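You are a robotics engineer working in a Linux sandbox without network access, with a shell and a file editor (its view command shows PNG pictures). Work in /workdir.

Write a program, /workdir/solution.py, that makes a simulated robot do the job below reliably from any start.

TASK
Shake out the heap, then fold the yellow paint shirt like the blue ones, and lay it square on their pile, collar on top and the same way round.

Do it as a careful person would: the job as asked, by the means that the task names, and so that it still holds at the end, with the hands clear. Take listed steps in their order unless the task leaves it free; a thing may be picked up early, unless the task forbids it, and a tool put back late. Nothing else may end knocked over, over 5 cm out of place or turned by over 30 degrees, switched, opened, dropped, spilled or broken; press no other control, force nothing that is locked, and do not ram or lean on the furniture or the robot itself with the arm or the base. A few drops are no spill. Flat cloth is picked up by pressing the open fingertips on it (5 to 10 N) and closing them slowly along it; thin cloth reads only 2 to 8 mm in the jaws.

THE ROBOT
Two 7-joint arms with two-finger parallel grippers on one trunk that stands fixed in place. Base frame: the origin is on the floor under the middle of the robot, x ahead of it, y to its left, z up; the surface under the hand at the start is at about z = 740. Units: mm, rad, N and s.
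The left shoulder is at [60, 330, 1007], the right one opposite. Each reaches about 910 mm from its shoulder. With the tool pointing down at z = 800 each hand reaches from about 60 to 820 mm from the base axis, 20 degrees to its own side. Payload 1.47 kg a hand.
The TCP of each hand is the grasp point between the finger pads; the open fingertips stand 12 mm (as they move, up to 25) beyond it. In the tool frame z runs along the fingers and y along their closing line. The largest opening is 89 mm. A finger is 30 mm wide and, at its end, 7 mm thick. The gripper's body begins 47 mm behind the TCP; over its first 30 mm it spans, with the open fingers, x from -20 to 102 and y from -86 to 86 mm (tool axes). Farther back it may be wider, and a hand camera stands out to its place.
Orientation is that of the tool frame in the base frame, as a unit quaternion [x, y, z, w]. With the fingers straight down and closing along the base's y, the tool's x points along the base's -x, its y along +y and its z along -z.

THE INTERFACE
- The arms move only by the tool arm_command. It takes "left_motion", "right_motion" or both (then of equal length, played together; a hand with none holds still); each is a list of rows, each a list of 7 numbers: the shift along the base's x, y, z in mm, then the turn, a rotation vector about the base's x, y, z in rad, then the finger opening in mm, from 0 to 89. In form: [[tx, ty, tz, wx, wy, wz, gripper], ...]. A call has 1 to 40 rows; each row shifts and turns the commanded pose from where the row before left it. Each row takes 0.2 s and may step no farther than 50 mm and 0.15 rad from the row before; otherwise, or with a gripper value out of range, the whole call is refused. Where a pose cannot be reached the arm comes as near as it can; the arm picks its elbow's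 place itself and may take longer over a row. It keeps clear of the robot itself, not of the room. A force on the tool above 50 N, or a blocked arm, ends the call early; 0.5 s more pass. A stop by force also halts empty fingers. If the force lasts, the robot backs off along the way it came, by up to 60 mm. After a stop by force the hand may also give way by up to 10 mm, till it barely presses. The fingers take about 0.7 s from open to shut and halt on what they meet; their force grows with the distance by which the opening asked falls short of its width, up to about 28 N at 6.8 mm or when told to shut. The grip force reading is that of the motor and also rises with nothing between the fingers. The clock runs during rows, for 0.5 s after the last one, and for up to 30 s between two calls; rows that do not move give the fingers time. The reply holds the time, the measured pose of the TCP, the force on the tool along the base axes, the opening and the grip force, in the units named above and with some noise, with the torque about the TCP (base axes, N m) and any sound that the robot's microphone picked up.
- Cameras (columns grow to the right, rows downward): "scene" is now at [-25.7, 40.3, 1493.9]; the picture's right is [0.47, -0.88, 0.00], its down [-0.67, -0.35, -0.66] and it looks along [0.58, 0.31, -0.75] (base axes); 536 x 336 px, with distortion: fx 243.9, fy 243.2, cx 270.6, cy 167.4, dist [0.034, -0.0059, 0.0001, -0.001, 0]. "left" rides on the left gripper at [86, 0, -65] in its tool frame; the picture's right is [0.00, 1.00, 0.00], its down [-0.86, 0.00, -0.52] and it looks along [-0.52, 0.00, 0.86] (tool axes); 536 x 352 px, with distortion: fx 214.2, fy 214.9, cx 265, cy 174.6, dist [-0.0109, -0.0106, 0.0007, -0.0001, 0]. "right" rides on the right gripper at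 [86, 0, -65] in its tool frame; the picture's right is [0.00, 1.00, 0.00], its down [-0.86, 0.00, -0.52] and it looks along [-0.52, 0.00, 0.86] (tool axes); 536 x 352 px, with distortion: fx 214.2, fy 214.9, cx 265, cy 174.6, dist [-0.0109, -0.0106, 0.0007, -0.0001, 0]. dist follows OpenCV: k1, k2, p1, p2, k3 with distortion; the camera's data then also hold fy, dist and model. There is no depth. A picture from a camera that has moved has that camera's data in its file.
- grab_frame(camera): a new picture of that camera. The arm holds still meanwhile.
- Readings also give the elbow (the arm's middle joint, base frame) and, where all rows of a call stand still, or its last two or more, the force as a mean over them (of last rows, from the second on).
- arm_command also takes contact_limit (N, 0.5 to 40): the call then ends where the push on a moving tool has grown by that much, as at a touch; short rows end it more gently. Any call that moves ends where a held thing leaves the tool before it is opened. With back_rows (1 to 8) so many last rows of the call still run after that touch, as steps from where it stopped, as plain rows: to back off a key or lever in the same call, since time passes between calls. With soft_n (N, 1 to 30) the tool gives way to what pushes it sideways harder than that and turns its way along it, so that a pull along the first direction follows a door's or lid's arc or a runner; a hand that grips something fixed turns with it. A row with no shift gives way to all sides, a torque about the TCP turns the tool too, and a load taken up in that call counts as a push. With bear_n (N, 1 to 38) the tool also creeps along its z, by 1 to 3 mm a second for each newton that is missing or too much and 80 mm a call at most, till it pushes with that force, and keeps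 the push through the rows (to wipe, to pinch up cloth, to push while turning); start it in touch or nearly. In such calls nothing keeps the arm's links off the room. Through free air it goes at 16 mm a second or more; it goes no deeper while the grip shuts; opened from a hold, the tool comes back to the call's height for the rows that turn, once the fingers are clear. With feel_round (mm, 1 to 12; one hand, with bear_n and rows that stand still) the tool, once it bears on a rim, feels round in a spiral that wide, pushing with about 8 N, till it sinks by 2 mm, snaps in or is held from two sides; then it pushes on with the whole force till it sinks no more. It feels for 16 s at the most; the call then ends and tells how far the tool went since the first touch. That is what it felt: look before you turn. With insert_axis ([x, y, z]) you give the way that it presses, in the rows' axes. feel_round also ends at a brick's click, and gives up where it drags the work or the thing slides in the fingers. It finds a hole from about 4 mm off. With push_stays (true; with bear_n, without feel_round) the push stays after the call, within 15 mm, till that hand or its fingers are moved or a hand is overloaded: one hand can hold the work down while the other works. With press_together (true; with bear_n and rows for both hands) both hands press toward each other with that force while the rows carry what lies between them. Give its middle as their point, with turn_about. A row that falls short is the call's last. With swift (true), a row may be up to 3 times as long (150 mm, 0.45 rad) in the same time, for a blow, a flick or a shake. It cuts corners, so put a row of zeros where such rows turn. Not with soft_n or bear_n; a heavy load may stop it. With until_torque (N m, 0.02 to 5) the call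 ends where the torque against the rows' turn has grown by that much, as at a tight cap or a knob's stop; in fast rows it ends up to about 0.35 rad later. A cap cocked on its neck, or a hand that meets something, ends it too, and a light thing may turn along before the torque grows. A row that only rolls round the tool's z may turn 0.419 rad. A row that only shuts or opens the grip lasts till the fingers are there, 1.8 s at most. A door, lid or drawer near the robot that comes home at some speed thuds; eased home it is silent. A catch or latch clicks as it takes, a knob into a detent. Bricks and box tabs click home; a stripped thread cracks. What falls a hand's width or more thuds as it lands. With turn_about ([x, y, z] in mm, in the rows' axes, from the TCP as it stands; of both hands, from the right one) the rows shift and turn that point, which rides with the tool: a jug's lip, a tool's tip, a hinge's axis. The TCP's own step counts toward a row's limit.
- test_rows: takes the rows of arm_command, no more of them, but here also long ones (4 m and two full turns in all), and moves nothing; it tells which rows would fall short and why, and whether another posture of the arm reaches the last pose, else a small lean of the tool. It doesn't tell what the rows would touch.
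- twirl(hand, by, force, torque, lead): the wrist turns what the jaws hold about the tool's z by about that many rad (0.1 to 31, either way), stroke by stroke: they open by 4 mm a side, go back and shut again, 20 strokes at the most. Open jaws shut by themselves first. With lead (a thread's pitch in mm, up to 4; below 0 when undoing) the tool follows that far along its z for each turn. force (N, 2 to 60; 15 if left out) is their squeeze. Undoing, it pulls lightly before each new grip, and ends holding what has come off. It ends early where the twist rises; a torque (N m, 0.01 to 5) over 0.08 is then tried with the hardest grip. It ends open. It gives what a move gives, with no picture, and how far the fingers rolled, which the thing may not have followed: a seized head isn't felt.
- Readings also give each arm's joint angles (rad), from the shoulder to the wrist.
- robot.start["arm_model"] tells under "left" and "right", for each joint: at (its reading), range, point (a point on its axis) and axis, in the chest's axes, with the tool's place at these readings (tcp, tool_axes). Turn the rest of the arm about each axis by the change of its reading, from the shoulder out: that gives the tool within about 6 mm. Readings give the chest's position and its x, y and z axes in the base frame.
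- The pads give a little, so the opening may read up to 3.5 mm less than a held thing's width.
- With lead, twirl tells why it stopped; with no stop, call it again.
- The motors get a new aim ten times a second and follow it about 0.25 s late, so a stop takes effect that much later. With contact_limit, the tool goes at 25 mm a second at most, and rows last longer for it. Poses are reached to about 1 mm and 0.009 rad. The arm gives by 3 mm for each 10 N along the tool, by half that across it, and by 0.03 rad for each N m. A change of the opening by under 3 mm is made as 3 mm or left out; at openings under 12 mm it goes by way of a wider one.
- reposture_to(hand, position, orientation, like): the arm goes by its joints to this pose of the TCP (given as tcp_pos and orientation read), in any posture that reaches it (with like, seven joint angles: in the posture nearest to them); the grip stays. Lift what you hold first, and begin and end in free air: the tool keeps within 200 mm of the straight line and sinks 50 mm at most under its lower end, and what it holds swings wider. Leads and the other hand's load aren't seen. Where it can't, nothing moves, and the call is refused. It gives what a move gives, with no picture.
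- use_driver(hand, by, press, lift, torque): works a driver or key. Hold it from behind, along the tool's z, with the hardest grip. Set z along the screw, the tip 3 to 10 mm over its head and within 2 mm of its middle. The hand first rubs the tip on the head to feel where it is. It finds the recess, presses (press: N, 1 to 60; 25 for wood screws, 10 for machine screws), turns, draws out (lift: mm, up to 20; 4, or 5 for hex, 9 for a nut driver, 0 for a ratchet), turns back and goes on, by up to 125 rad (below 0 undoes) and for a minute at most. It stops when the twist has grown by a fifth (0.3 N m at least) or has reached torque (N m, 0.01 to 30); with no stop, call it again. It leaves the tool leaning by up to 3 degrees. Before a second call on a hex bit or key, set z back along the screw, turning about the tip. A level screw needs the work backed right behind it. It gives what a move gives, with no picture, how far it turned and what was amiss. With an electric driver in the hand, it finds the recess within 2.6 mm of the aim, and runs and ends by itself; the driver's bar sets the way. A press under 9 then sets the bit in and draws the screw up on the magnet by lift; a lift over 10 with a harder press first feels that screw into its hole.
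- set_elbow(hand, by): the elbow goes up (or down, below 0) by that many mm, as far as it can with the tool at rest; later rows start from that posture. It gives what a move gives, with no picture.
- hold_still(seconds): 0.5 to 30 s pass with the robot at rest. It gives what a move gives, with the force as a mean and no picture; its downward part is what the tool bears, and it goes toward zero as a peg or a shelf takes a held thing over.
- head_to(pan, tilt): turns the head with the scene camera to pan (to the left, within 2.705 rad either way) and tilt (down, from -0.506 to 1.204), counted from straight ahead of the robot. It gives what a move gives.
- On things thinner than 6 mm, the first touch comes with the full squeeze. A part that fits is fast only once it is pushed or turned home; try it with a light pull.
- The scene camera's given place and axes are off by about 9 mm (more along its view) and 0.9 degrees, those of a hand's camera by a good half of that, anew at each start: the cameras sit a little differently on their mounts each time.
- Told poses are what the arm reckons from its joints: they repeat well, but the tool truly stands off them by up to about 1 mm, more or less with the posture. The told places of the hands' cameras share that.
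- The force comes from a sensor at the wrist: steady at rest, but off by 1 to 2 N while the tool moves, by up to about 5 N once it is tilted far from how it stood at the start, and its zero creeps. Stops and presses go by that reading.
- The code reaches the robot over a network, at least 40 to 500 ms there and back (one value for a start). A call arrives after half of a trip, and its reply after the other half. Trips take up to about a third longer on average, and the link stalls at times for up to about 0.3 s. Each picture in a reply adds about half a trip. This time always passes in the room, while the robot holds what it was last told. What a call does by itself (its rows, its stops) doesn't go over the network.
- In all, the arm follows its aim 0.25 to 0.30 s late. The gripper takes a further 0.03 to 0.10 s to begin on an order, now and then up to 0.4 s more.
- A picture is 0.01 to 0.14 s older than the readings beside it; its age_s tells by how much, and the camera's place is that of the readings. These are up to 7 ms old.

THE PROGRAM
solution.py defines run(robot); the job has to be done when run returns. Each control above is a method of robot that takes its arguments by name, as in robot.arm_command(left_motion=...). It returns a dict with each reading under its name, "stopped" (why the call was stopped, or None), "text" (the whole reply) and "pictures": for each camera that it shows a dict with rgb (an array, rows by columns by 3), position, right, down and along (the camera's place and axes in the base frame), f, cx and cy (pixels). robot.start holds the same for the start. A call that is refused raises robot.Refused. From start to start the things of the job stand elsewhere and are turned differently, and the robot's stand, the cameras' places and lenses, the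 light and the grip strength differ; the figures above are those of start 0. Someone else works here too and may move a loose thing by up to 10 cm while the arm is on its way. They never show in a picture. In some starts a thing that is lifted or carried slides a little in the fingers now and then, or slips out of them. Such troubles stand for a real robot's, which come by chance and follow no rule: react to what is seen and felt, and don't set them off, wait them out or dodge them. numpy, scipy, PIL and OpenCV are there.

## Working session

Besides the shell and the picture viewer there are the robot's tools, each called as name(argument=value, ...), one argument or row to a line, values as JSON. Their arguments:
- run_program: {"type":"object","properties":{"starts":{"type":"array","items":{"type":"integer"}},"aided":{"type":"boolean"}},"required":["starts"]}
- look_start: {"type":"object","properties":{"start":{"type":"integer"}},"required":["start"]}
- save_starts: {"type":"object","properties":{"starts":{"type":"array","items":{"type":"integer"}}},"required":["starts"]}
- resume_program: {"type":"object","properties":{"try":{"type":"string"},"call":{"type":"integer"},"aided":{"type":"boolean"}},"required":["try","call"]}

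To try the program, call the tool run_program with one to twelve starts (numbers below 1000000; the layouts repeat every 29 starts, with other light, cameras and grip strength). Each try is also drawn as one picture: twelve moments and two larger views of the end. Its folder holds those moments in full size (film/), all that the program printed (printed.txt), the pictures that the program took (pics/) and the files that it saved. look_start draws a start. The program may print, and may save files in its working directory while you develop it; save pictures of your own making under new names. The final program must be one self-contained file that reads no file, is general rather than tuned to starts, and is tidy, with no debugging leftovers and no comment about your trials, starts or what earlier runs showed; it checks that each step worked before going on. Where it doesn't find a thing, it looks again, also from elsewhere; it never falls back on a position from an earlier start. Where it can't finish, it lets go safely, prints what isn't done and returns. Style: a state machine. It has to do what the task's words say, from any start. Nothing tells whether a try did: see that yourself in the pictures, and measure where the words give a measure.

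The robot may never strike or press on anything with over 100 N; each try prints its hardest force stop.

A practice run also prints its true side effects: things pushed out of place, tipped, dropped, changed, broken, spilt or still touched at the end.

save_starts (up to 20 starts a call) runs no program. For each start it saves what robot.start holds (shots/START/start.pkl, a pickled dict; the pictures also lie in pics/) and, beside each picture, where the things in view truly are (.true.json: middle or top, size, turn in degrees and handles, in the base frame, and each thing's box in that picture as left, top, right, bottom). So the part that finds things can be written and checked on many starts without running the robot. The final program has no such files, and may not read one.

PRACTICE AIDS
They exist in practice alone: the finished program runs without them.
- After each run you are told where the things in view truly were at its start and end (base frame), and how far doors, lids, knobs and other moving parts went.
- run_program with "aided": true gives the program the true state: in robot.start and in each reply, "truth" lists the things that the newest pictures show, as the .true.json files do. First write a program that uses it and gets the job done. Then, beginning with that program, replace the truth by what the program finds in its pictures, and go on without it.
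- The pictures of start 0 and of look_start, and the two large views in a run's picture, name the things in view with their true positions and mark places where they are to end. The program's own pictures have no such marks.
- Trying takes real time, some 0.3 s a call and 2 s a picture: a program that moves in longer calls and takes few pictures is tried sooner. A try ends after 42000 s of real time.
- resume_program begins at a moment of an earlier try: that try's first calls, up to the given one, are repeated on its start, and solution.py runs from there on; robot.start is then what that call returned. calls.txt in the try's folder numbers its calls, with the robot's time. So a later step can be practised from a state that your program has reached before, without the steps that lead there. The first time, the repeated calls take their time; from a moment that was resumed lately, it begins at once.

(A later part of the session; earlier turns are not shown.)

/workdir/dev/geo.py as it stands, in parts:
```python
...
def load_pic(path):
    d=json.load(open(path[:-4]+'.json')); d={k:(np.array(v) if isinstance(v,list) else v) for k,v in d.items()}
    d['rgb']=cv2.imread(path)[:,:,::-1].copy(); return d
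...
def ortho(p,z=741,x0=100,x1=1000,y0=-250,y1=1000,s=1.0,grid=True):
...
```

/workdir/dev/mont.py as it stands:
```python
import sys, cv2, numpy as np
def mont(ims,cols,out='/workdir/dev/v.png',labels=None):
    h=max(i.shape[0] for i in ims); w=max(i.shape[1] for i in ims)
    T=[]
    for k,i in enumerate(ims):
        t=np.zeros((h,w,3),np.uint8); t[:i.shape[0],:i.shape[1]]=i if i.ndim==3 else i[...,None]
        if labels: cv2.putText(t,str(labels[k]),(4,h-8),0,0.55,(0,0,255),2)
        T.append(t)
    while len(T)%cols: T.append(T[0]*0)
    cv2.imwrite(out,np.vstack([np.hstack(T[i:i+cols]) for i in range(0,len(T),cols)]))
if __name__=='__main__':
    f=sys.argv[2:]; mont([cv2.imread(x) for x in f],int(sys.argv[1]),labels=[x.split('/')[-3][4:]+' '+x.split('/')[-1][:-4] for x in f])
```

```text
      own [[408, 238, 745], [411, 419, 741], [509, 701, 748], [366, 319, 741]] neck [439.0, 476.0, 755.0] open 0.34 top 786.0
[49] raise real 2069 clock 122.9 stop 
      l [574.9, 608.3, 1105.1] err 5.0 F [0.7, -0.6, -0.2] w 4.4 27.5 q [-0.28, 0.41, -0.32, 1.13, 0.13, 1.59, 0.39]
      r [458.8, 173.9, 1104.4] err 6.1 F [-0.3, 0.0, -0.2] w 5.2 27.9 q [0.68, 0.48, 0.35, 1.08, -0.18, 1.4, -0.75]
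      own [[464, 156, 1079], [514, 338, 889], [580, 615, 1089], [475, 292, 786]] neck [507.0, 523.0, 903.0] open 0.18 top 1112.0
[50] stretch real 2119 clock 125.3 stop stopped in row 6 (left hand): the force on the tool changed by as much
      l [581.9, 632.7, 1107.2] err 30.8 F [0.0, -1.6, -0.4] w 4.4 28.4 q [-0.31, 0.44, -0.32, 1.09, 0.14, 1.55, 0.35]
      r [452.6, 149.9, 1107.6] err 29.6 F [0.4, 1.4, -0.2] w 5.2 28.1 q [0.62, 0.38, 0.36, 1.23, -0.14, 1.36, -0.77]
      own [[458, 132, 1083], [507, 347, 923], [588, 640, 1091], [475, 291, 802]] neck [543.0, 523.0, 907.0] open 0.13 top 1113.0
   span 491.8142955138439
[51] shake real 2207 clock 129.3 stop 
      l [588.0, 649.6, 1110.6] err 1.7 F [0.3, -0.7, -0.4] w 4.4 27.9 q [-0.33, 0.44, -0.32, 1.1, 0.15, 1.48, 0.33]
      r [459.6, 175.6, 1108.3] err 1.8 F [0.2, 0.9, -0.3] w 5.2 28.0 q [0.67, 0.49, 0.37, 1.06, -0.19, 1.41, -0.74]
      own [[464, 158, 1083], [512, 370, 918], [595, 657, 1095], [480, 314, 801]] neck [548.0, 545.0, 907.0] open 0.13 top 1116.0
[52] pic scene real 2217
[53] lay real 2306 clock 133.7 stop 
      l [448.2, 658.6, 780.0] err 1.2 F [0.2, -1.2, 0.0] w 4.4 27.9 q [-0.41, 0.43, -0.3, 2.09, 0.21, 0.65, 0.04]
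      r [296.1, 190.5, 780.8] err 1.4 F [-0.1, 0.7, 0.0] w 5.2 27.7 q [0.84, 0.61, 0.35, 1.8, -0.29, 0.78, -0.34]
      own [[297, 169, 759], [497, 341, 752], [454, 665, 763], [565, 256, 741]] neck [557.0, 509.0, 742.0] open 0.57 top 788.0
[54] look real 2343 clock 136.8 stop 
      l [474.3, 457.5, 1280.0] err 0.9 F [0.8, -0.1, -0.6] w 88.8 0.0 q [-0.13, -0.21, -0.18, 1.43, 0.05, 1.61, -0.3]
      r [398.8, 20.5, 1019.1] err 1.6 F [-0.3, -0.1, -0.1] w 88.8 0.1 q [0.54, 0.03, 0.27, 1.85, -0.0, 1.26, -0.24]
      own [[290, 173, 761], [498, 341, 752], [434, 648, 745], [565, 256, 741]] neck [555.0, 509.0, 742.0] open 0.62 top 771.0
[55] pic left real 2345
   look 9 area 89800 ink 0 open 0.62
NOT FLAT

start 17: the program ran to its end; ended at 143 s after 65 calls; force stops 16, the hardest at 145 N; side effects: none; picture: runs/006_start17/film.png
truly, at the start (base frame, mm): yellow paint shirt middle [478.0, 429.0, 772.0], its own corners (two of the hem, then the upper outer ends) [[399.0, 425.0, 741.0], [471.0, 433.0, 741.0], [527.0, 331.0, 741.0], [423.0, 506.0, 741.0]], the middle of its top edge [562.0, 407.0, 745.0], 20% lying open; folded paint shirt middle [360.0, 92.0, 771.0], turned -81.0 degrees; folded paint shirt middle [371.0, 103.0, 750.0], turned -84.0 degrees; shirt basket middle [686.0, 6.0, 782.0], turned -180.0 degrees
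truly, at the end (base frame, mm): yellow paint shirt middle [339.0, 503.0, 752.0], its own corners (two of the hem, then the upper outer ends) [[364.0, 344.0, 742.0], [193.0, 553.0, 742.0], [442.0, 731.0, 743.0], [289.0, 298.0, 752.0]], the middle of its top edge [440.0, 484.0, 742.0], 47% lying open; folded paint shirt middle [360.0, 92.0, 771.0], turned -81.0 degrees; folded paint shirt middle [371.0, 103.0, 750.0], turned -84.0 degrees; shirt basket middle [686.0, 6.0, 782.0], turned -180.0 degrees
, 0.76, 0.62, 1.39, -0.19, 0.94, -0.67]
      own [[364, 344, 742], [193, 553, 742], [442, 731, 743], [289, 298, 752]] neck [440.0, 484.0, 742.0] open 0.47 top 776.0
[59] pinch real 1676 clock 132.6 stop 
      l [328.0, 366.9, 949.2] err 17.1 F [-0.7, 0.3, 0.2] w 0.0 22.9 q [-0.31, -0.81, 0.13, 2.77, 0.15, 1.09, 1.03]
      r [369.7, 275.2, 869.8] err 18.4 F [0.2, -0.1, 0.0] w 0.0 23.2 q [0.61, 0.8, 0.6, 1.37, -0.21, 0.93, -0.66]
      own [[364, 344, 742], [193, 553, 742], [442, 731, 743], [289, 298, 752]] neck [440.0, 484.0, 742.0] open 0.47 top 776.0
   MISSED
[60] look real 1680 clock 134.8 stop 
      l [425.2, 488.2, 1279.8] err 0.4 F [-0.1, -0.2, -0.2] w 88.9 0.1 q [-0.04, -0.3, -0.32, 1.48, 0.0, 1.68, -0.36]
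      r [399.2, 20.0, 1020.0] err 0.8 F [0.3, 0.1, 0.3] w 88.9 0.0 q [0.3, 0.03, 0.51, 1.86, -0.01, 1.25, -0.24]
      own [[364, 344, 742], [193, 553, 742], [442, 731, 743], [289, 298, 752]] neck [440.0, 484.0, 742.0] open 0.47 top 776.0
[61] pic left real 1681
   look 13 area 66932 ink 0 open 0.47
   exposed {0: ([364.0, 348.0], np.True_), 1: ([200.0, 546.0], False), 2: ([448.0, 748.0], False), 3: ([295.0, 295.0], np.True_)}
[62] above real 1686 clock 136.9 stop stopped in row 6 (left hand): the force on the tool passed its limit a
      l [325.6, 367.4, 962.2] err 200.5 F [1.1, 4.5, 1.2] w 45.4 0.2 q [-0.34, -0.83, 0.14, 2.74, 0.17, 1.14, 1.11]
      r [368.8, 269.5, 890.7] err 149.2 F [-1.1, -4.8, 0.9] w 44.6 0.0 q [0.58, 0.76, 0.63, 1.38, -0.22, 0.96, -0.65]
      own [[364, 344, 742], [193, 553, 742], [442, 731, 743], [289, 298, 752]] neck [440.0, 484.0, 742.0] open 0.47 top 776.0
[63] pinch real 1692 clock 139.6 stop 
      l [327.1, 366.3, 946.6] err 15.7 F [-0.3, 1.3, -0.1] w 0.0 22.9 q [-0.33, -0.81, 0.15, 2.77, 0.17, 1.09, 1.1]
      r [366.6, 273.1, 871.9] err 19.3 F [0.0, -0.7, 0.4] w 0.0 23.0 q [0.61, 0.79, 0.61, 1.36, -0.23, 0.95, -0.64]
      own [[364, 344, 742], [193, 553, 742], [442, 731, 743], [289, 298, 752]] neck [440.0, 484.0, 742.0] open 0.47 top 776.0
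   MISSED
[64] look real 1698 clock 142.7 stop 
      l [425.3, 487.7, 1280.2] err 0.9 F [-0.4, 0.2, 0.1] w 88.9 0.0 q [-0.04, -0.3, -0.31, 1.49, -0.0, 1.67, -0.36]
      r [400.4, 18.9, 1019.8] err 1.2 F [0.0, 0.4, 0.0] w 88.9 0.0 q [0.28, 0.04, 0.53, 1.85, -0.01, 1.25, -0.24]
      own [[364, 344, 742], [193, 553, 742], [442, 731, 743], [289, 298, 752]] neck [440.0, 484.0, 742.0] open 0.47 top 776.0
[65] pic left real 1699
   look 14 area 66944 ink 0 open 0.47
NOT FLAT

start 24: the program ran to its end; ended at 145 s after 51 calls; force stops 3, the hardest at 105 N; side effects: none; picture: runs/006_start24/film.png
truly, at the start (base frame, mm): yellow paint shirt middle [478.0, 329.0, 772.0], its own corners (two of the hem, then the upper outer ends) [[399.0, 325.0, 741.0], [471.0, 333.0, 741.0], [527.0, 231.0, 741.0], [423.0, 406.0, 741.0]], the middle of its top edge [562.0, 307.0, 745.0], 20% lying open; folded paint shirt middle [355.0, -112.0, 771.0], turned -88.0 degrees; folded paint shirt middle [365.0, -107.0, 750.0], turned -91.0 degrees; shirt basket middle [698.0, -69.0, 782.0], turned 179.0 degrees
truly, at the end (base frame, mm): yellow paint shirt middle [374.0, 278.0, 746.0], its own corners (two of the hem, then the upper outer ends) [[231.0, 31.0, 755.0], [452.0, 211.0, 747.0], [371.0, 550.0, 761.0], [497.0, 134.0, 741.0]], the middle of its top edge [511.0, 378.0, 742.0], 62% lying open; folded paint shirt middle [355.0, -112.0, 771.0], turned -88.0 degrees; folded paint shirt middle [365.0, -107.0, 750.0], turned -91.0 degrees; shirt basket middle [698.0, -69.0, 782.0], turned 179.0 degrees
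rr 7.5 F [-0.3, 1.5, 4.6] w 4.7 27.0 q [-0.1, 0.33, -0.38, 2.32, 0.24, 0.53, 0.05]
      r [373.7, 89.8, 766.8] err 5.9 F [0.8, 0.7, 7.1] w 4.7 26.4 q [0.63, 0.5, 0.31, 2.03, -0.24, 0.64, -0.55]
      own [[374, 66, 751], [356, 264, 745], [476, 563, 748], [311, 195, 741]] neck [438.0, 361.0, 742.0] open 0.39 top 778.0
[45] raise real 2604 clock 130.8 stop 
      l [569.7, 479.9, 1108.7] err 1.3 F [-0.2, -0.3, -0.1] w 4.7 27.3 q [0.02, 0.22, -0.36, 1.37, 0.08, 1.56, 0.3]
      r [447.2, 31.0, 1105.2] err 5.9 F [-0.2, 0.7, -0.6] w 4.7 26.7 q [0.47, 0.22, 0.34, 1.38, -0.08, 1.57, -0.79]
      own [[447, 7, 1090], [504, 226, 899], [590, 497, 1092], [474, 167, 791]] neck [542.0, 395.0, 902.0] open 0.16 top 1118.0
[46] stretch real 2662 clock 132.9 stop stopped in row 6 (left hand): the force on the tool changed by as much
      l [574.6, 499.2, 1108.7] err 28.6 F [-0.3, -1.5, -0.1] w 4.7 27.1 q [-0.02, 0.27, -0.38, 1.32, 0.1, 1.58, 0.26]
      r [443.1, 13.1, 1106.5] err 28.1 F [0.1, 1.8, -0.6] w 4.7 26.9 q [0.44, 0.15, 0.33, 1.46, -0.05, 1.54, -0.83]
      own [[442, -10, 1091], [495, 231, 923], [595, 517, 1092], [466, 172, 807]] neck [536.0, 400.0, 911.0] open 0.14 top 1117.0
   span 495.57269584440337
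[47] shake real 2753 clock 136.9 stop 
      l [658.7, 511.0, 1109.9] err 0.8 F [-0.3, -1.1, -0.4] w 4.7 26.4 q [-0.08, 0.48, -0.34, 1.04, 0.16, 1.5, 0.27]
      r [530.7, 33.3, 1109.9] err 0.8 F [0.0, 1.4, -0.5] w 4.7 26.5 q [0.46, 0.47, 0.32, 1.03, -0.15, 1.63, -0.86]
      own [[530, 10, 1094], [580, 245, 917], [681, 530, 1097], [543, 184, 805]] neck [622.0, 413.0, 905.0] open 0.14 top 1116.0
[48] pic scene real 2762
[49] lay real 2862 clock 141.5 stop 
      l [399.3, 518.1, 779.9] err 1.7 F [-0.4, -0.8, 0.2] w 4.7 27.0 q [-0.11, 0.12, -0.39, 2.54, 0.09, 0.5, 0.01]
      r [244.0, 47.6, 780.0] err 1.1 F [0.0, 1.2, -0.3] w 4.7 27.7 q [0.65, 0.21, 0.46, 2.43, -0.18, 0.52, -0.28]
      own [[242, 24, 765], [452, 211, 746], [420, 535, 763], [497, 134, 741]] neck [511.0, 378.0, 742.0] open 0.56 top 788.0
[50] look real 2896 clock 144.6 stop 
      l [424.4, 338.2, 1279.1] err 2.0 F [-0.1, 0.2, 0.4] w 88.6 0.0 q [0.16, -0.44, -0.11, 1.64, -0.07, 1.62, 0.04]
      r [399.5, -78.7, 1019.5] err 1.5 F [-0.1, 0.4, -0.6] w 88.9 0.0 q [0.35, -0.2, 0.26, 2.09, 0.05, 1.24, -0.45]
      own [[231, 31, 755], [452, 211, 747], [371, 550, 761], [497, 134, 741]] neck [511.0, 378.0, 742.0] open 0.62 top 768.0
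[51] pic left real 2899
   look 8 area 86716 ink 0 open 0.62
NOT FLAT
```

```bash
cd /workdir
cat > dev/tops.py <<'E'
import sys,glob,cv2,numpy as np
rows=[]
sc=float(sys.argv[1]); N=int(sys.argv[2])
for d in sys.argv[3:]:
    fs=sorted(glob.glob(d+'/top_*.png'))[:N]; ims=[]
    for f in fs:
        im=cv2.resize(cv2.imread(f),None,fx=sc,fy=sc,interpolation=cv2.INTER_AREA); cv2.putText(im,d.split('start')[-1]+':'+f.split('top_')[-1][:-4],(2,12),0,.45,(255,255,255),1); ims.append(im)
    if not ims: continue
    ims+=[np.zeros_like(ims[0])]*(N-len(ims)); rows.append(np.hstack(ims))
cv2.imwrite('/workdir/dev/v.png',np.vstack(rows))
E
python3 dev/mont.py 4 runs/006_start0/top_*.png
```

```text
(no output)
```

View /workdir/dev/v.png

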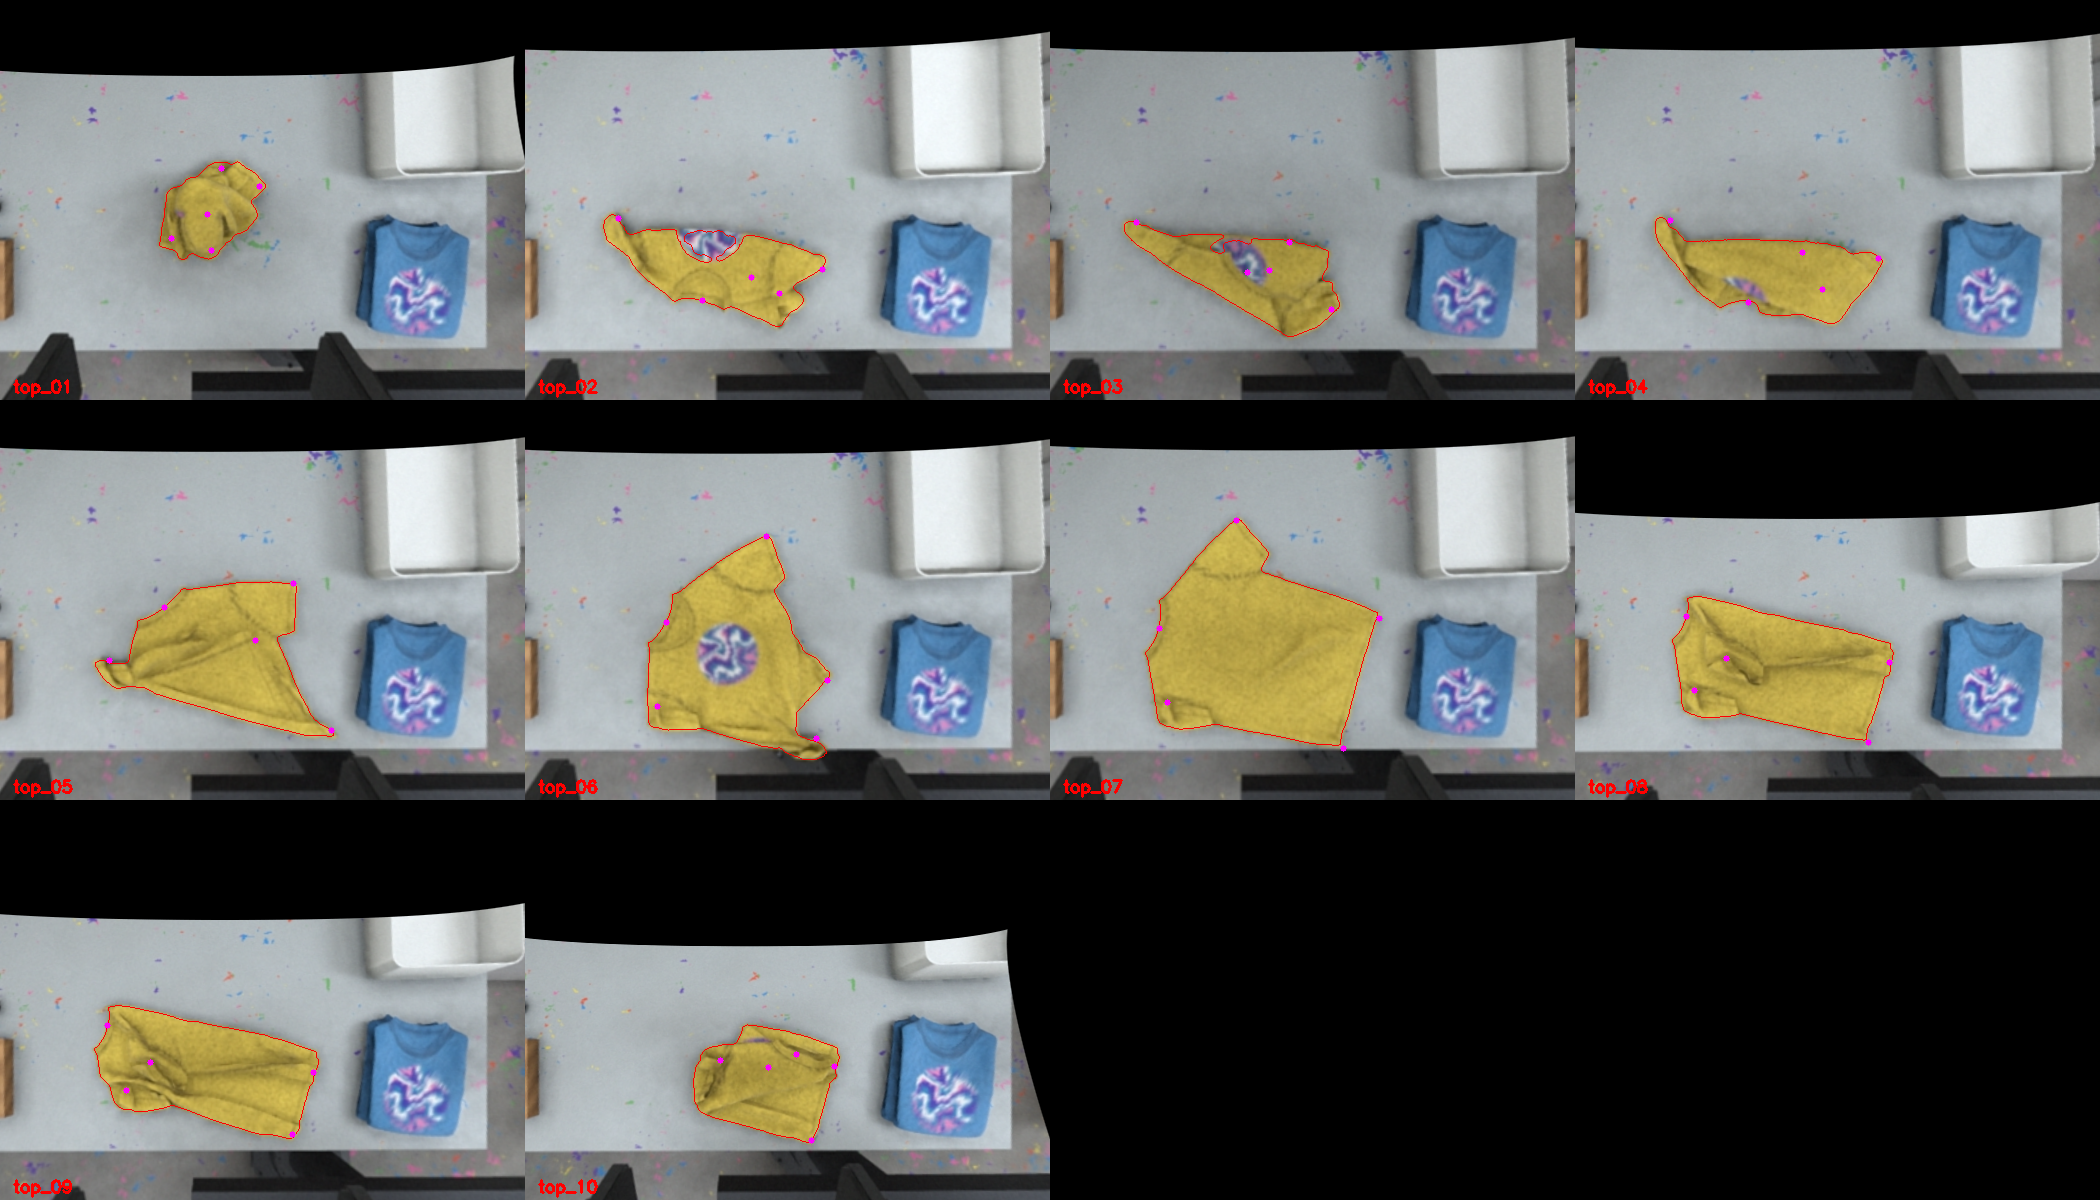

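```bash
cd /workdir; python3 dev/tops.py 0.5 8 runs/006_start{1,2,3,4,6,9,13,24}
```

```text
(no output)
```

View /workdir/dev/v.png

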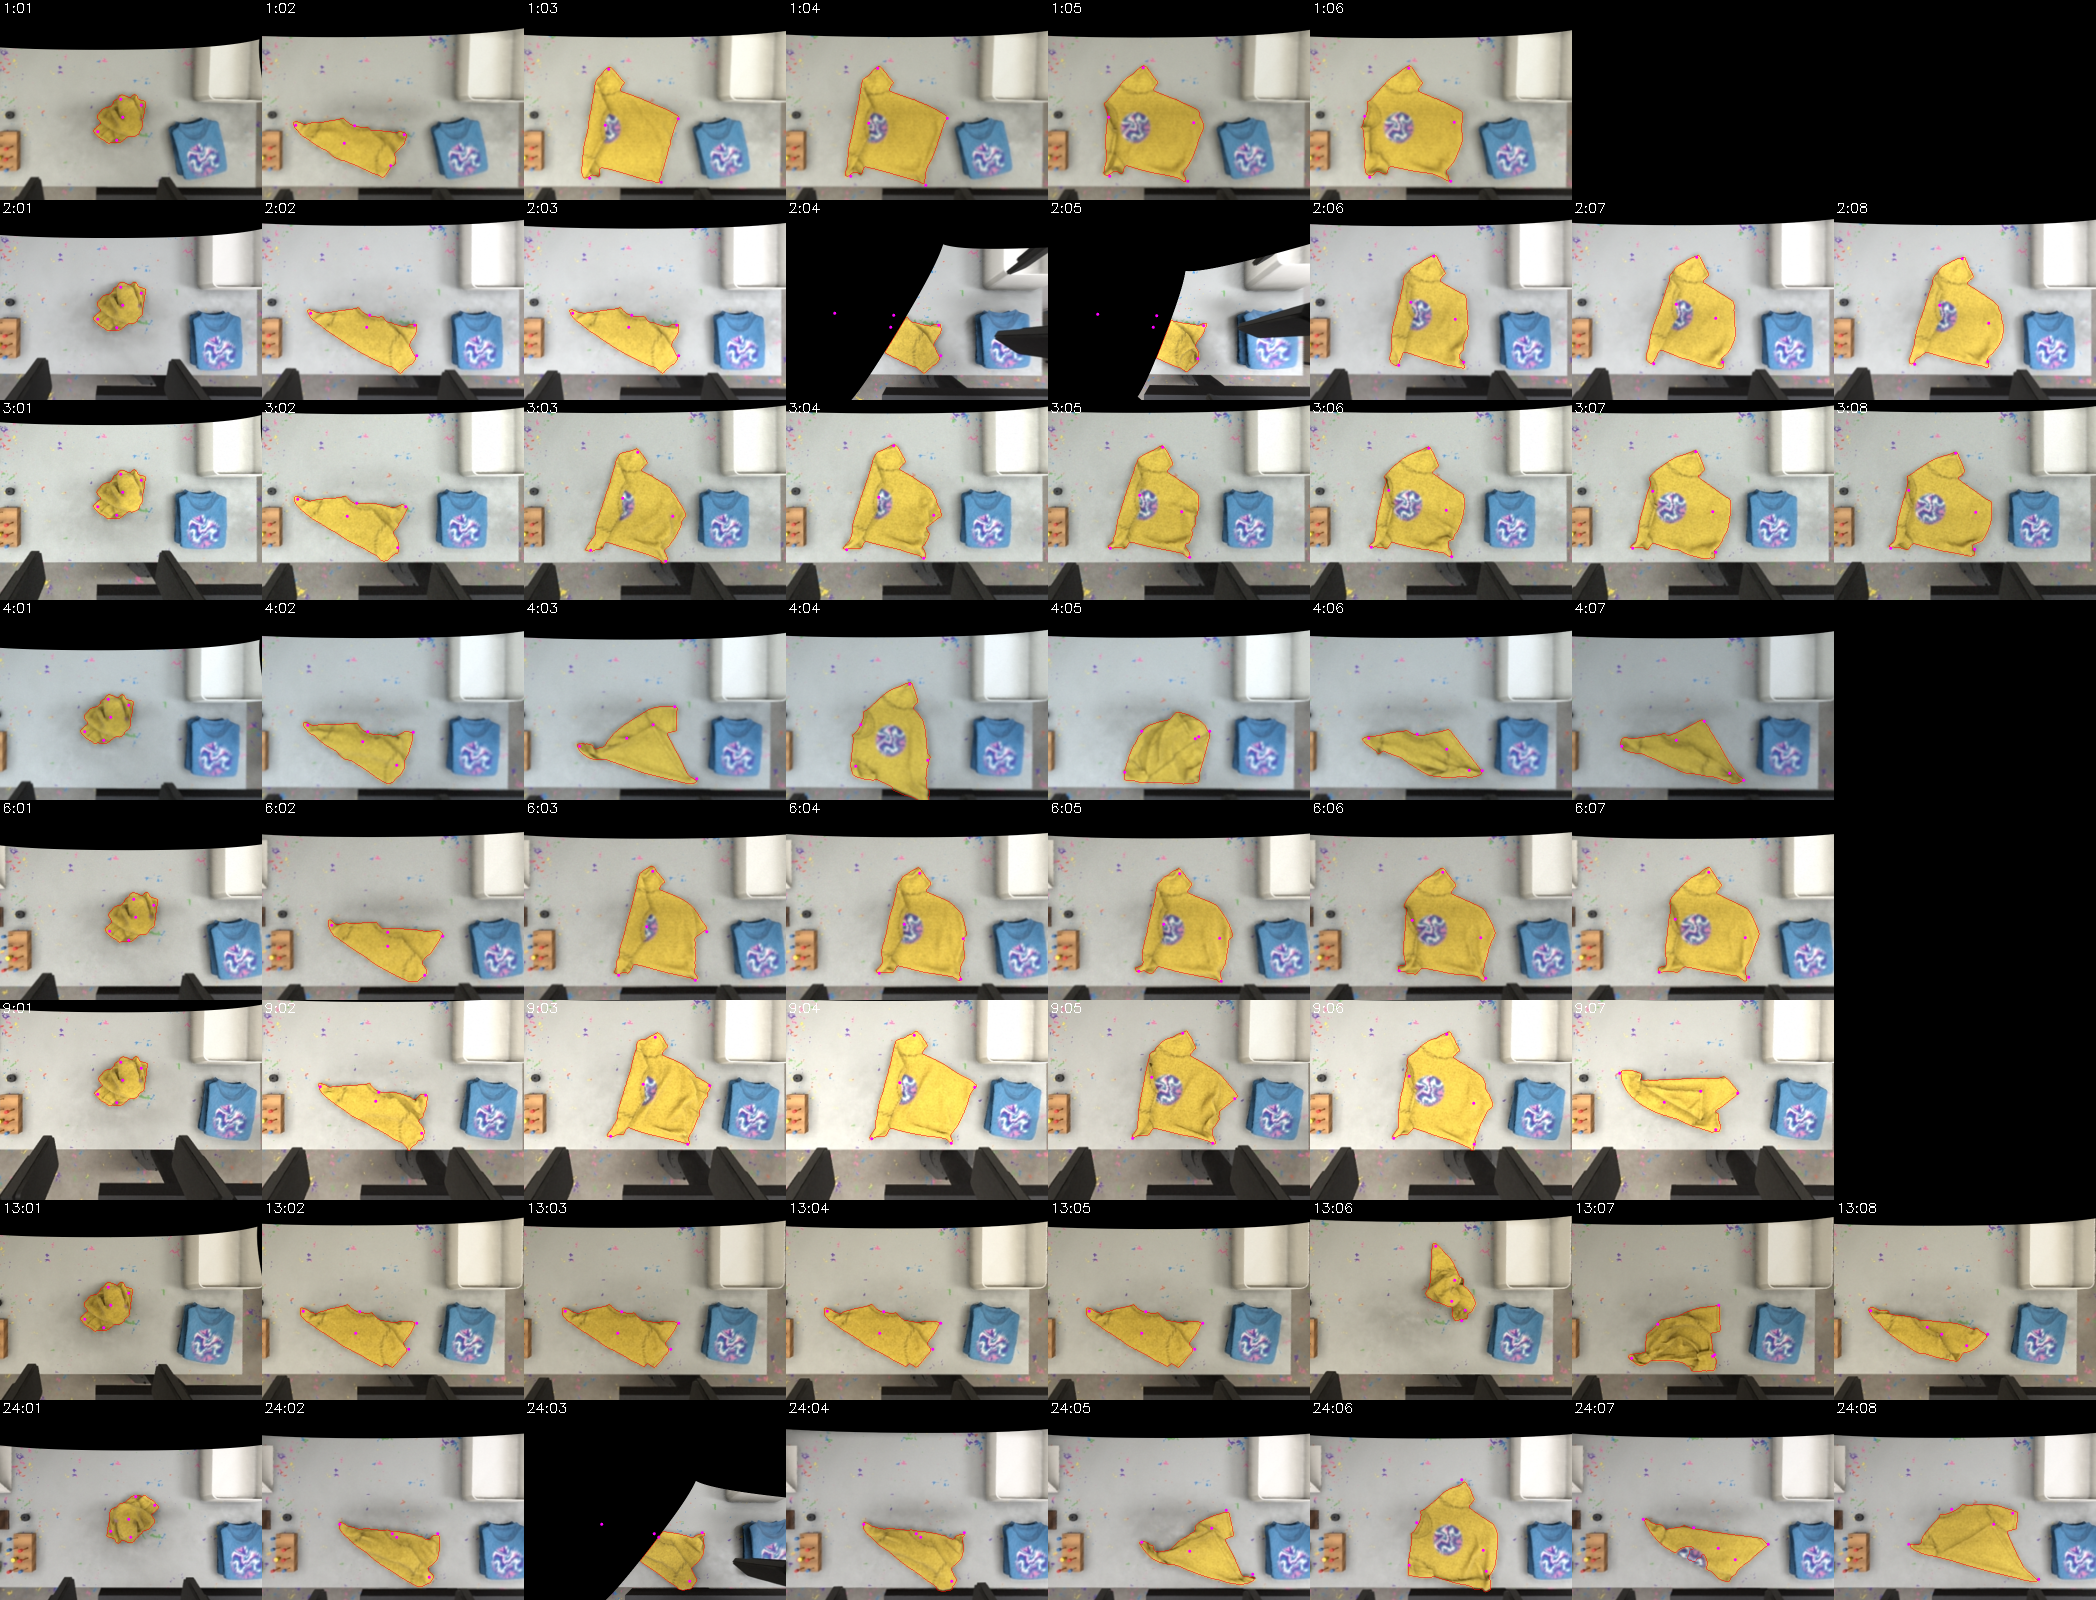

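```bash
cd /workdir; grep -A3 -E '^\[(4[4-9]|5[0-9])\]' runs/006_start0/printed.txt | grep -v '^--' | cut -c1-135 | sed 's/ q \[.*//' | head -64; echo; for s in 0 1 2 3 4 6 7 9 11 13 17 24; do python3 - $s <<'E'
import re,sys
t=open(f'/workdir/runs/006_start{sys.argv[1]}/printed.txt').read().split('\n')
out=[];prev=0
for i,l in enumerate(t):
    m=re.match(r'\[(\d+)\] (\w+).* clock ([\d.]+)',l)
    if m:
        c=float(m[3])
        if m[2]=='pinch':
            ws=[re.search(r' w ([\d.]+) ([\d.]+)',t[i+k]).groups() for k in(1,2)]
            out.append('%.1fs '%(c-prev)+','.join(f'{float(a):.1f}/{float(b):.0f}' for a,b in ws if float(a)<40))
        prev=c
print(sys.argv[1],'style',[0,1,2,3,4,6,7,9,11,13,17,24].index(int(sys.argv[1]))%3,' | '.join(out[:9]))
E
done
```

```text
[44] raise real 2233 clock 115.7 stop 
      l [559.3, 451.3, 1273.6] err 6.5 F [0.0, 0.6, -0.5] w 3.5 27.9
      r [486.2, 175.0, 1273.3] err 6.8 F [0.9, -0.7, -0.7] w 3.5 4.0
      own [[558, 121, 979], [497, 178, 1262], [580, 462, 1267], [520, 372, 805]] neck [580.0, 485.0, 1037.0] open 0.17 top 1272.0
[45] stretch real 2281 clock 118.4 stop stopped in row 6 (left hand): the force on the tool changed by as much
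      l [569.4, 483.9, 1280.8] err 1.4 F [-0.3, -1.4, -0.5] w 3.5 28.2
      r [477.7, 143.9, 1278.8] err 2.1 F [1.1, 1.4, -0.6] w 3.8 4.6
      own [[496, 104, 976], [488, 147, 1267], [590, 495, 1275], [533, 352, 834]] neck [558.0, 492.0, 1040.0] open 0.14 top 1279.0
[46] shake real 2350 clock 122.5 stop 
      l [575.8, 508.6, 1280.4] err 0.4 F [-0.3, -0.7, -0.4] w 3.5 28.1
      r [486.5, 174.5, 1282.6] err 3.0 F [1.3, 0.8, -0.6] w 3.5 4.6
      own [[504, 127, 981], [497, 178, 1271], [597, 520, 1276], [545, 373, 832]] neck [560.0, 524.0, 1037.0] open 0.15 top 1280.0
[47] pic scene real 2356
[48] lay real 2440 clock 127.1 stop 
      l [323.9, 614.2, 779.1] err 1.5 F [0.0, -2.4, -0.3] w 3.5 27.4
      r [293.9, 270.8, 778.7] err 1.7 F [-0.5, 2.3, 0.0] w 3.8 5.3
      own [[511, 192, 742], [299, 267, 765], [340, 628, 767], [707, 476, 748]] neck [493.0, 630.0, 742.0] open 0.88 top 774.0
[49] look real 2474 clock 130.7 stop 
      l [475.1, 458.8, 1279.4] err 1.0 F [0.2, 0.6, -0.1] w 89.0 0.0
      r [401.3, 20.6, 1020.2] err 1.4 F [-0.1, -0.1, 0.3] w 89.0 0.1
      own [[511, 191, 742], [251, 262, 742], [345, 613, 765], [707, 476, 748]] neck [493.0, 630.0, 742.0] open 0.92 top 767.0
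[50] pic left real 2476
   look 7 area 136056 ink 0 open 0.92
   exposed {0: ([524.0, 195.0], np.True_), 1: ([260.0, 269.0], np.True_), 3: ([710.0, 471.0], False)}
FACE DOWN
[51] above real 2498 clock 134.3 stop 
      l [675.7, 453.2, 772.6] err 1.2 F [0.0, -0.1, -0.3] w 45.1 0.1
      r [507.4, 215.0, 772.7] err 0.2 F [-0.1, -0.1, 0.4] w 45.1 0.0
      own [[510, 191, 742], [251, 262, 742], [344, 614, 765], [708, 477, 747]] neck [493.0, 630.0, 742.0] open 0.92 top 767.0
[52] pinch real 2692 clock 141.0 stop 
      l [677.3, 453.8, 766.6] err 5.9 F [0.3, -0.4, 5.8] w 3.5 27.7
      r [507.9, 216.9, 768.1] err 5.1 F [-1.4, 0.3, 6.8] w 6.4 4.8
      own [[505, 201, 745], [263, 262, 742], [369, 610, 765], [699, 482, 742]] neck [516.0, 626.0, 742.0] open 0.89 top 768.0
[53] flap real 2782 clock 144.8 stop 
      l [405.9, 526.8, 779.9] err 6.1 F [0.2, -0.7, -0.1] w 3.5 27.9
      r [428.5, 234.6, 779.0] err 6.8 F [-0.4, 0.2, 0.2] w 3.8 27.9
      own [[424, 219, 757], [263, 262, 742], [369, 610, 765], [432, 548, 755]] neck [516.0, 626.0, 742.0] open 0.6 top 781.0
[54] look real 2817 clock 147.8 stop 
      l [375.4, 429.7, 1199.1] err 1.3 F [0.5, 0.5, -0.1] w 89.0 0.0
      r [399.3, 20.5, 1019.9] err 0.9 F [-0.2, 0.3, 0.2] w 88.3 0.1
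      own [[424, 220, 754], [263, 262, 742], [369, 610, 765], [432, 547, 756]] neck [516.0, 626.0, 742.0] open 0.6 top 780.0
[55] pic left real 2818
   look 8 area 88524 ink 0 open 0.6
[56] above real 2837 clock 151.1 stop 
      l [385.0, 574.2, 773.9] err 1.9 F [0.0, -0.3, -0.1] w 44.8 0.1
      r [278.7, 280.1, 772.2] err 0.5 F [-0.2, -0.1, 0.2] w 44.5 0.0
      own [[424, 220, 754], [263, 262, 742], [370, 610, 758], [433, 545, 754]] neck [516.0, 626.0, 742.0] open 0.6 top 780.0
[57] pinch real 3005 clock 157.7 stop 
      l [386.3, 575.2, 768.5] err 3.8 F [0.6, -0.6, 7.1] w 3.2 28.3
      r [279.3, 281.9, 766.3] err 5.9 F [-0.3, -1.0, 7.3] w 3.8 8.3
      own [[404, 223, 757], [275, 268, 749], [388, 604, 755], [415, 557, 761]] neck [501.0, 632.0, 742.0] open 0.55 top 780.0
[58] flap real 3072 clock 160.1 stop 
      l [393.6, 570.4, 782.0] err 3.9 F [0.3, -0.2, -0.3] w 3.2 27.7
      r [334.5, 263.3, 781.4] err 4.3 F [-0.3, 0.2, 0.6] w 3.8 8.8
      own [[405, 222, 757], [330, 250, 765], [385, 595, 766], [425, 552, 758]] neck [498.0, 633.0, 743.0] open 0.49 top 781.0
[59] look real 3140 clock 163.2 stop 
      l [375.2, 429.2, 1199.5] err 0.6 F [0.6, 0.6, -0.1] w 89.0 0.0
      r [399.5, 19.9, 1019.3] err 0.9 F [0.2, -0.1, 0.2] w 89.0 0.0
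      own [[405, 222, 757], [279, 264, 742], [369, 596, 766], [424, 548, 762]] neck [498.0, 633.0, 743.0] open 0.54 top 781.0

0 style 0 6.6s 6.7/3 | 6.7s 6.1/10 | 2.7s 5.8/28 | 3.2s 5.1/29,4.5/28 | 2.8s 4.5/18,4.5/28 | 6.7s 3.5/28,3.8/4 | 6.7s 3.5/28,6.4/5 | 6.6s 3.2/28,3.8/8 | 2.6s 1.6/28
1 style 1 7.9s 6.5/6 | 8.0s 6.8/25,5.9/6 | 3.4s 6.8/25,4.3/28 | 8.0s 7.2/8,4.3/28 | 8.0s 6.8/11,4.3/28
2 style 2 3.0s 4.8/28 | 2.7s 0.0/22,0.0/21 | 2.9s 0.0/23,0.0/22 | 7.2s 0.0/23,4.4/5 | 7.7s 4.8/7,4.4/28 | 3.6s 4.8/28,4.4/28 | 7.5s 6.4/11,6.0/16 | 7.5s 5.2/28,6.8/13
3 style 0 2.6s 4.8/28 | 6.4s 6.4/7,5.1/18 | 6.4s 6.1/15,6.7/4 | 3.3s 4.5/26,4.8/28 | 3.1s 4.5/28,4.8/27 | 2.6s 4.0/28,4.0/27 | 2.6s 4.0/28,7.2/22
4 style 1 7.6s 6.9/4 | 12.2s 5.2/16,6.9/5 | 3.6s 3.6/24,5.2/25 | 7.8s 3.6/25,6.0/5 | 8.0s 7.6/9,6.0/3 | 9.6s 6.0/8,4.1/23
6 style 2 3.6s 4.3/26 | 3.6s 4.7/26,4.7/26 | 7.3s 6.5/14,5.3/26 | 8.9s 5.9/7,5.3/26 | 3.3s 4.3/26,4.7/26 | 6.9s 5.3/5,4.7/26
7 style 0 2.9s 3.9/17 | 2.6s 5.3/28 | 2.5s 4.4/28 | 2.2s 0.0/22,0.0/21 | 2.2s 0.0/23,0.0/21 | 2.2s 0.0/22,0.0/22 | 2.2s 0.0/23,0.0/20 | 2.3s 0.0/21,0.0/20 | 2.2s 0.0/23,0.0/22
9 style 1 7.5s 6.5/5 | 8.1s 6.8/4,6.8/4 | 7.7s 7.6/6,5.1/6 | 7.3s 6.8/6,6.1/3 | 7.7s 6.8/7,4.0/28 | 8.2s 6.8/4
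11 style 2 6.8s 4.8/8 | 2.6s 0.0/22,0.0/23 | 2.2s 0.0/21,0.0/23 | 2.2s 0.0/22,0.0/23 | 2.2s 0.0/23,0.0/23 | 2.2s 0.0/22,0.0/22 | 2.2s 0.0/23,0.0/21 | 2.2s 0.0/23,0.0/23 | 2.6s 0.0/22,0.0/22
13 style 0 3.1s 5.2/17 | 2.3s 0.0/23,0.0/21 | 2.3s 0.0/22,0.0/22 | 2.3s 0.0/23,0.0/22 | 3.3s 4.0/28,4.4/17 | 6.7s 6.4/6,4.4/28 | 6.8s 5.6/3 | 2.9s 4.4/28,5.2/28
17 style 1 3.1s 3.6/26 | 3.4s 4.0/28 | 2.6s 0.0/23,0.0/22 | 2.9s 0.0/20,0.0/21 | 3.3s 0.0/22,0.0/21 | 3.3s 0.0/20,4.7/28 | 8.3s 0.0/22,5.0/6 | 8.7s 0.0/21,5.8/5 | 7.7s 20.5/12,17.3/0
24 style 2 3.7s 4.7/27 | 7.3s 0.0/20,3.2/12 | 2.8s 0.0/20,0.0/21 | 7.4s 6.1/16,6.5/8 | 7.8s 4.7/7,4.0/5 | 7.7s 4.3/6 | 3.9s 4.7/27,4.7/26
```

```bash
cd /workdir; python3 - <<'E'
import sys; sys.path.insert(0,'dev')
import glob,cv2,numpy as np
from geo import *
fs=sorted(glob.glob('runs/006_start0/pics/*left.png')); print(fs[-5:])
ims=[ortho(load_pic(f),744,220,760,130,730,1.0) for f in fs[-4:-1]]
cv2.imwrite('dev/v.png',np.hstack(ims))
E
```

```text
['runs/006_start0/pics/053_left.png', 'runs/006_start0/pics/065_left.png', 'runs/006_start0/pics/071_left.png', 'runs/006_start0/pics/078_left.png', 'runs/006_start0/pics/084_left.png']
```

View /workdir/dev/v.png

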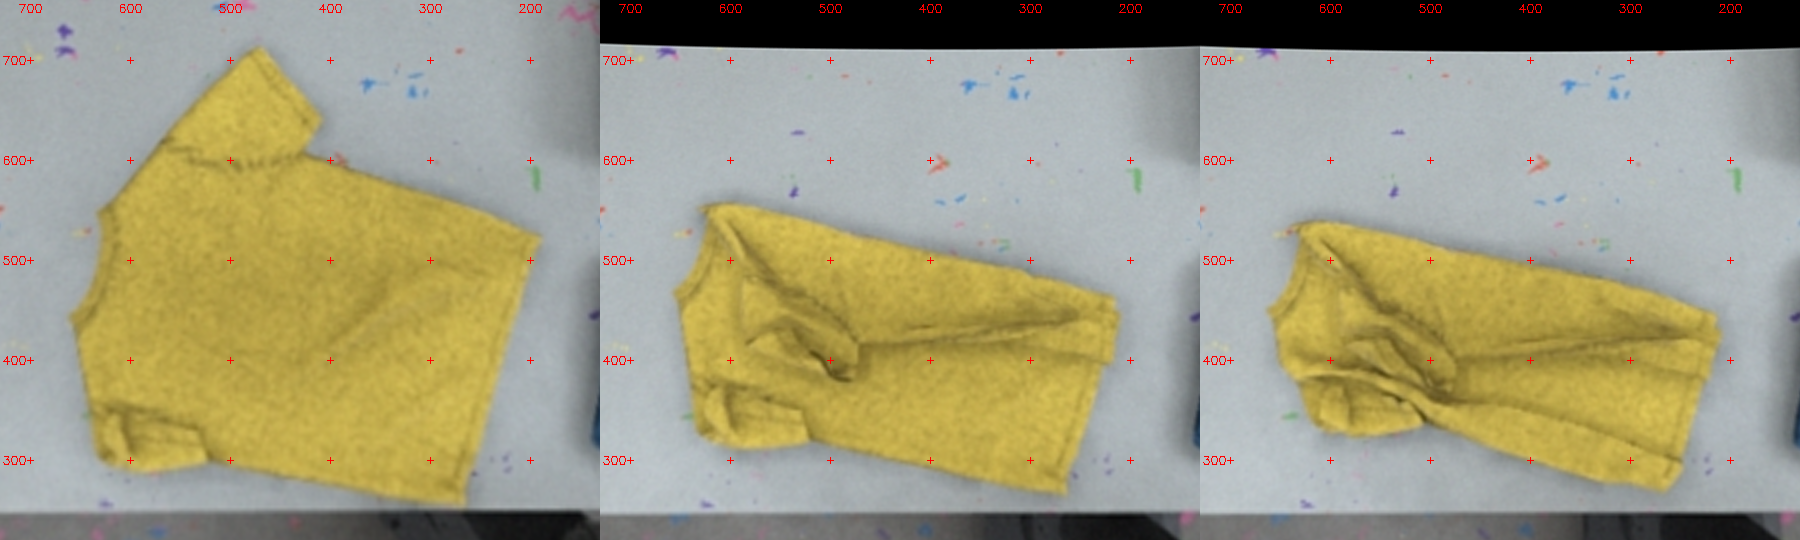

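```bash
cd /workdir; grep -c LOST runs/006_start*/printed.txt | tr '\n' ' '; python3 - <<'E'
import sys; sys.path.insert(0,'dev')
import glob,cv2,numpy as np
rows=[]
for s in (0,1,3,6):
    fs=sorted(glob.glob(f'runs/006_start{s}/pics/*scene.png'))[1:]
    fs=fs[-5:]
    ims=[cv2.resize(cv2.imread(f)[0:230,130:400],None,fx=1.5,fy=1.5,interpolation=cv2.INTER_CUBIC) for f in fs]
    ims+=[np.zeros_like(ims[0])]*(5-len(ims)); rows.append(np.hstack(ims))
cv2.imwrite('dev/v.png',np.vstack(rows))
E
```

```text
runs/006_start0/printed.txt:0 runs/006_start1/printed.txt:0 runs/006_start11/printed.txt:0 runs/006_start13/printed.txt:0 runs/006_start17/printed.txt:0 runs/006_start2/printed.txt:0 runs/006_start24/printed.txt:0 runs/006_start3/printed.txt:0 runs/006_start4/printed.txt:0 runs/006_start6/printed.txt:0 runs/006_start7/printed.txt:0 runs/006_start9/printed.txt:0 
```

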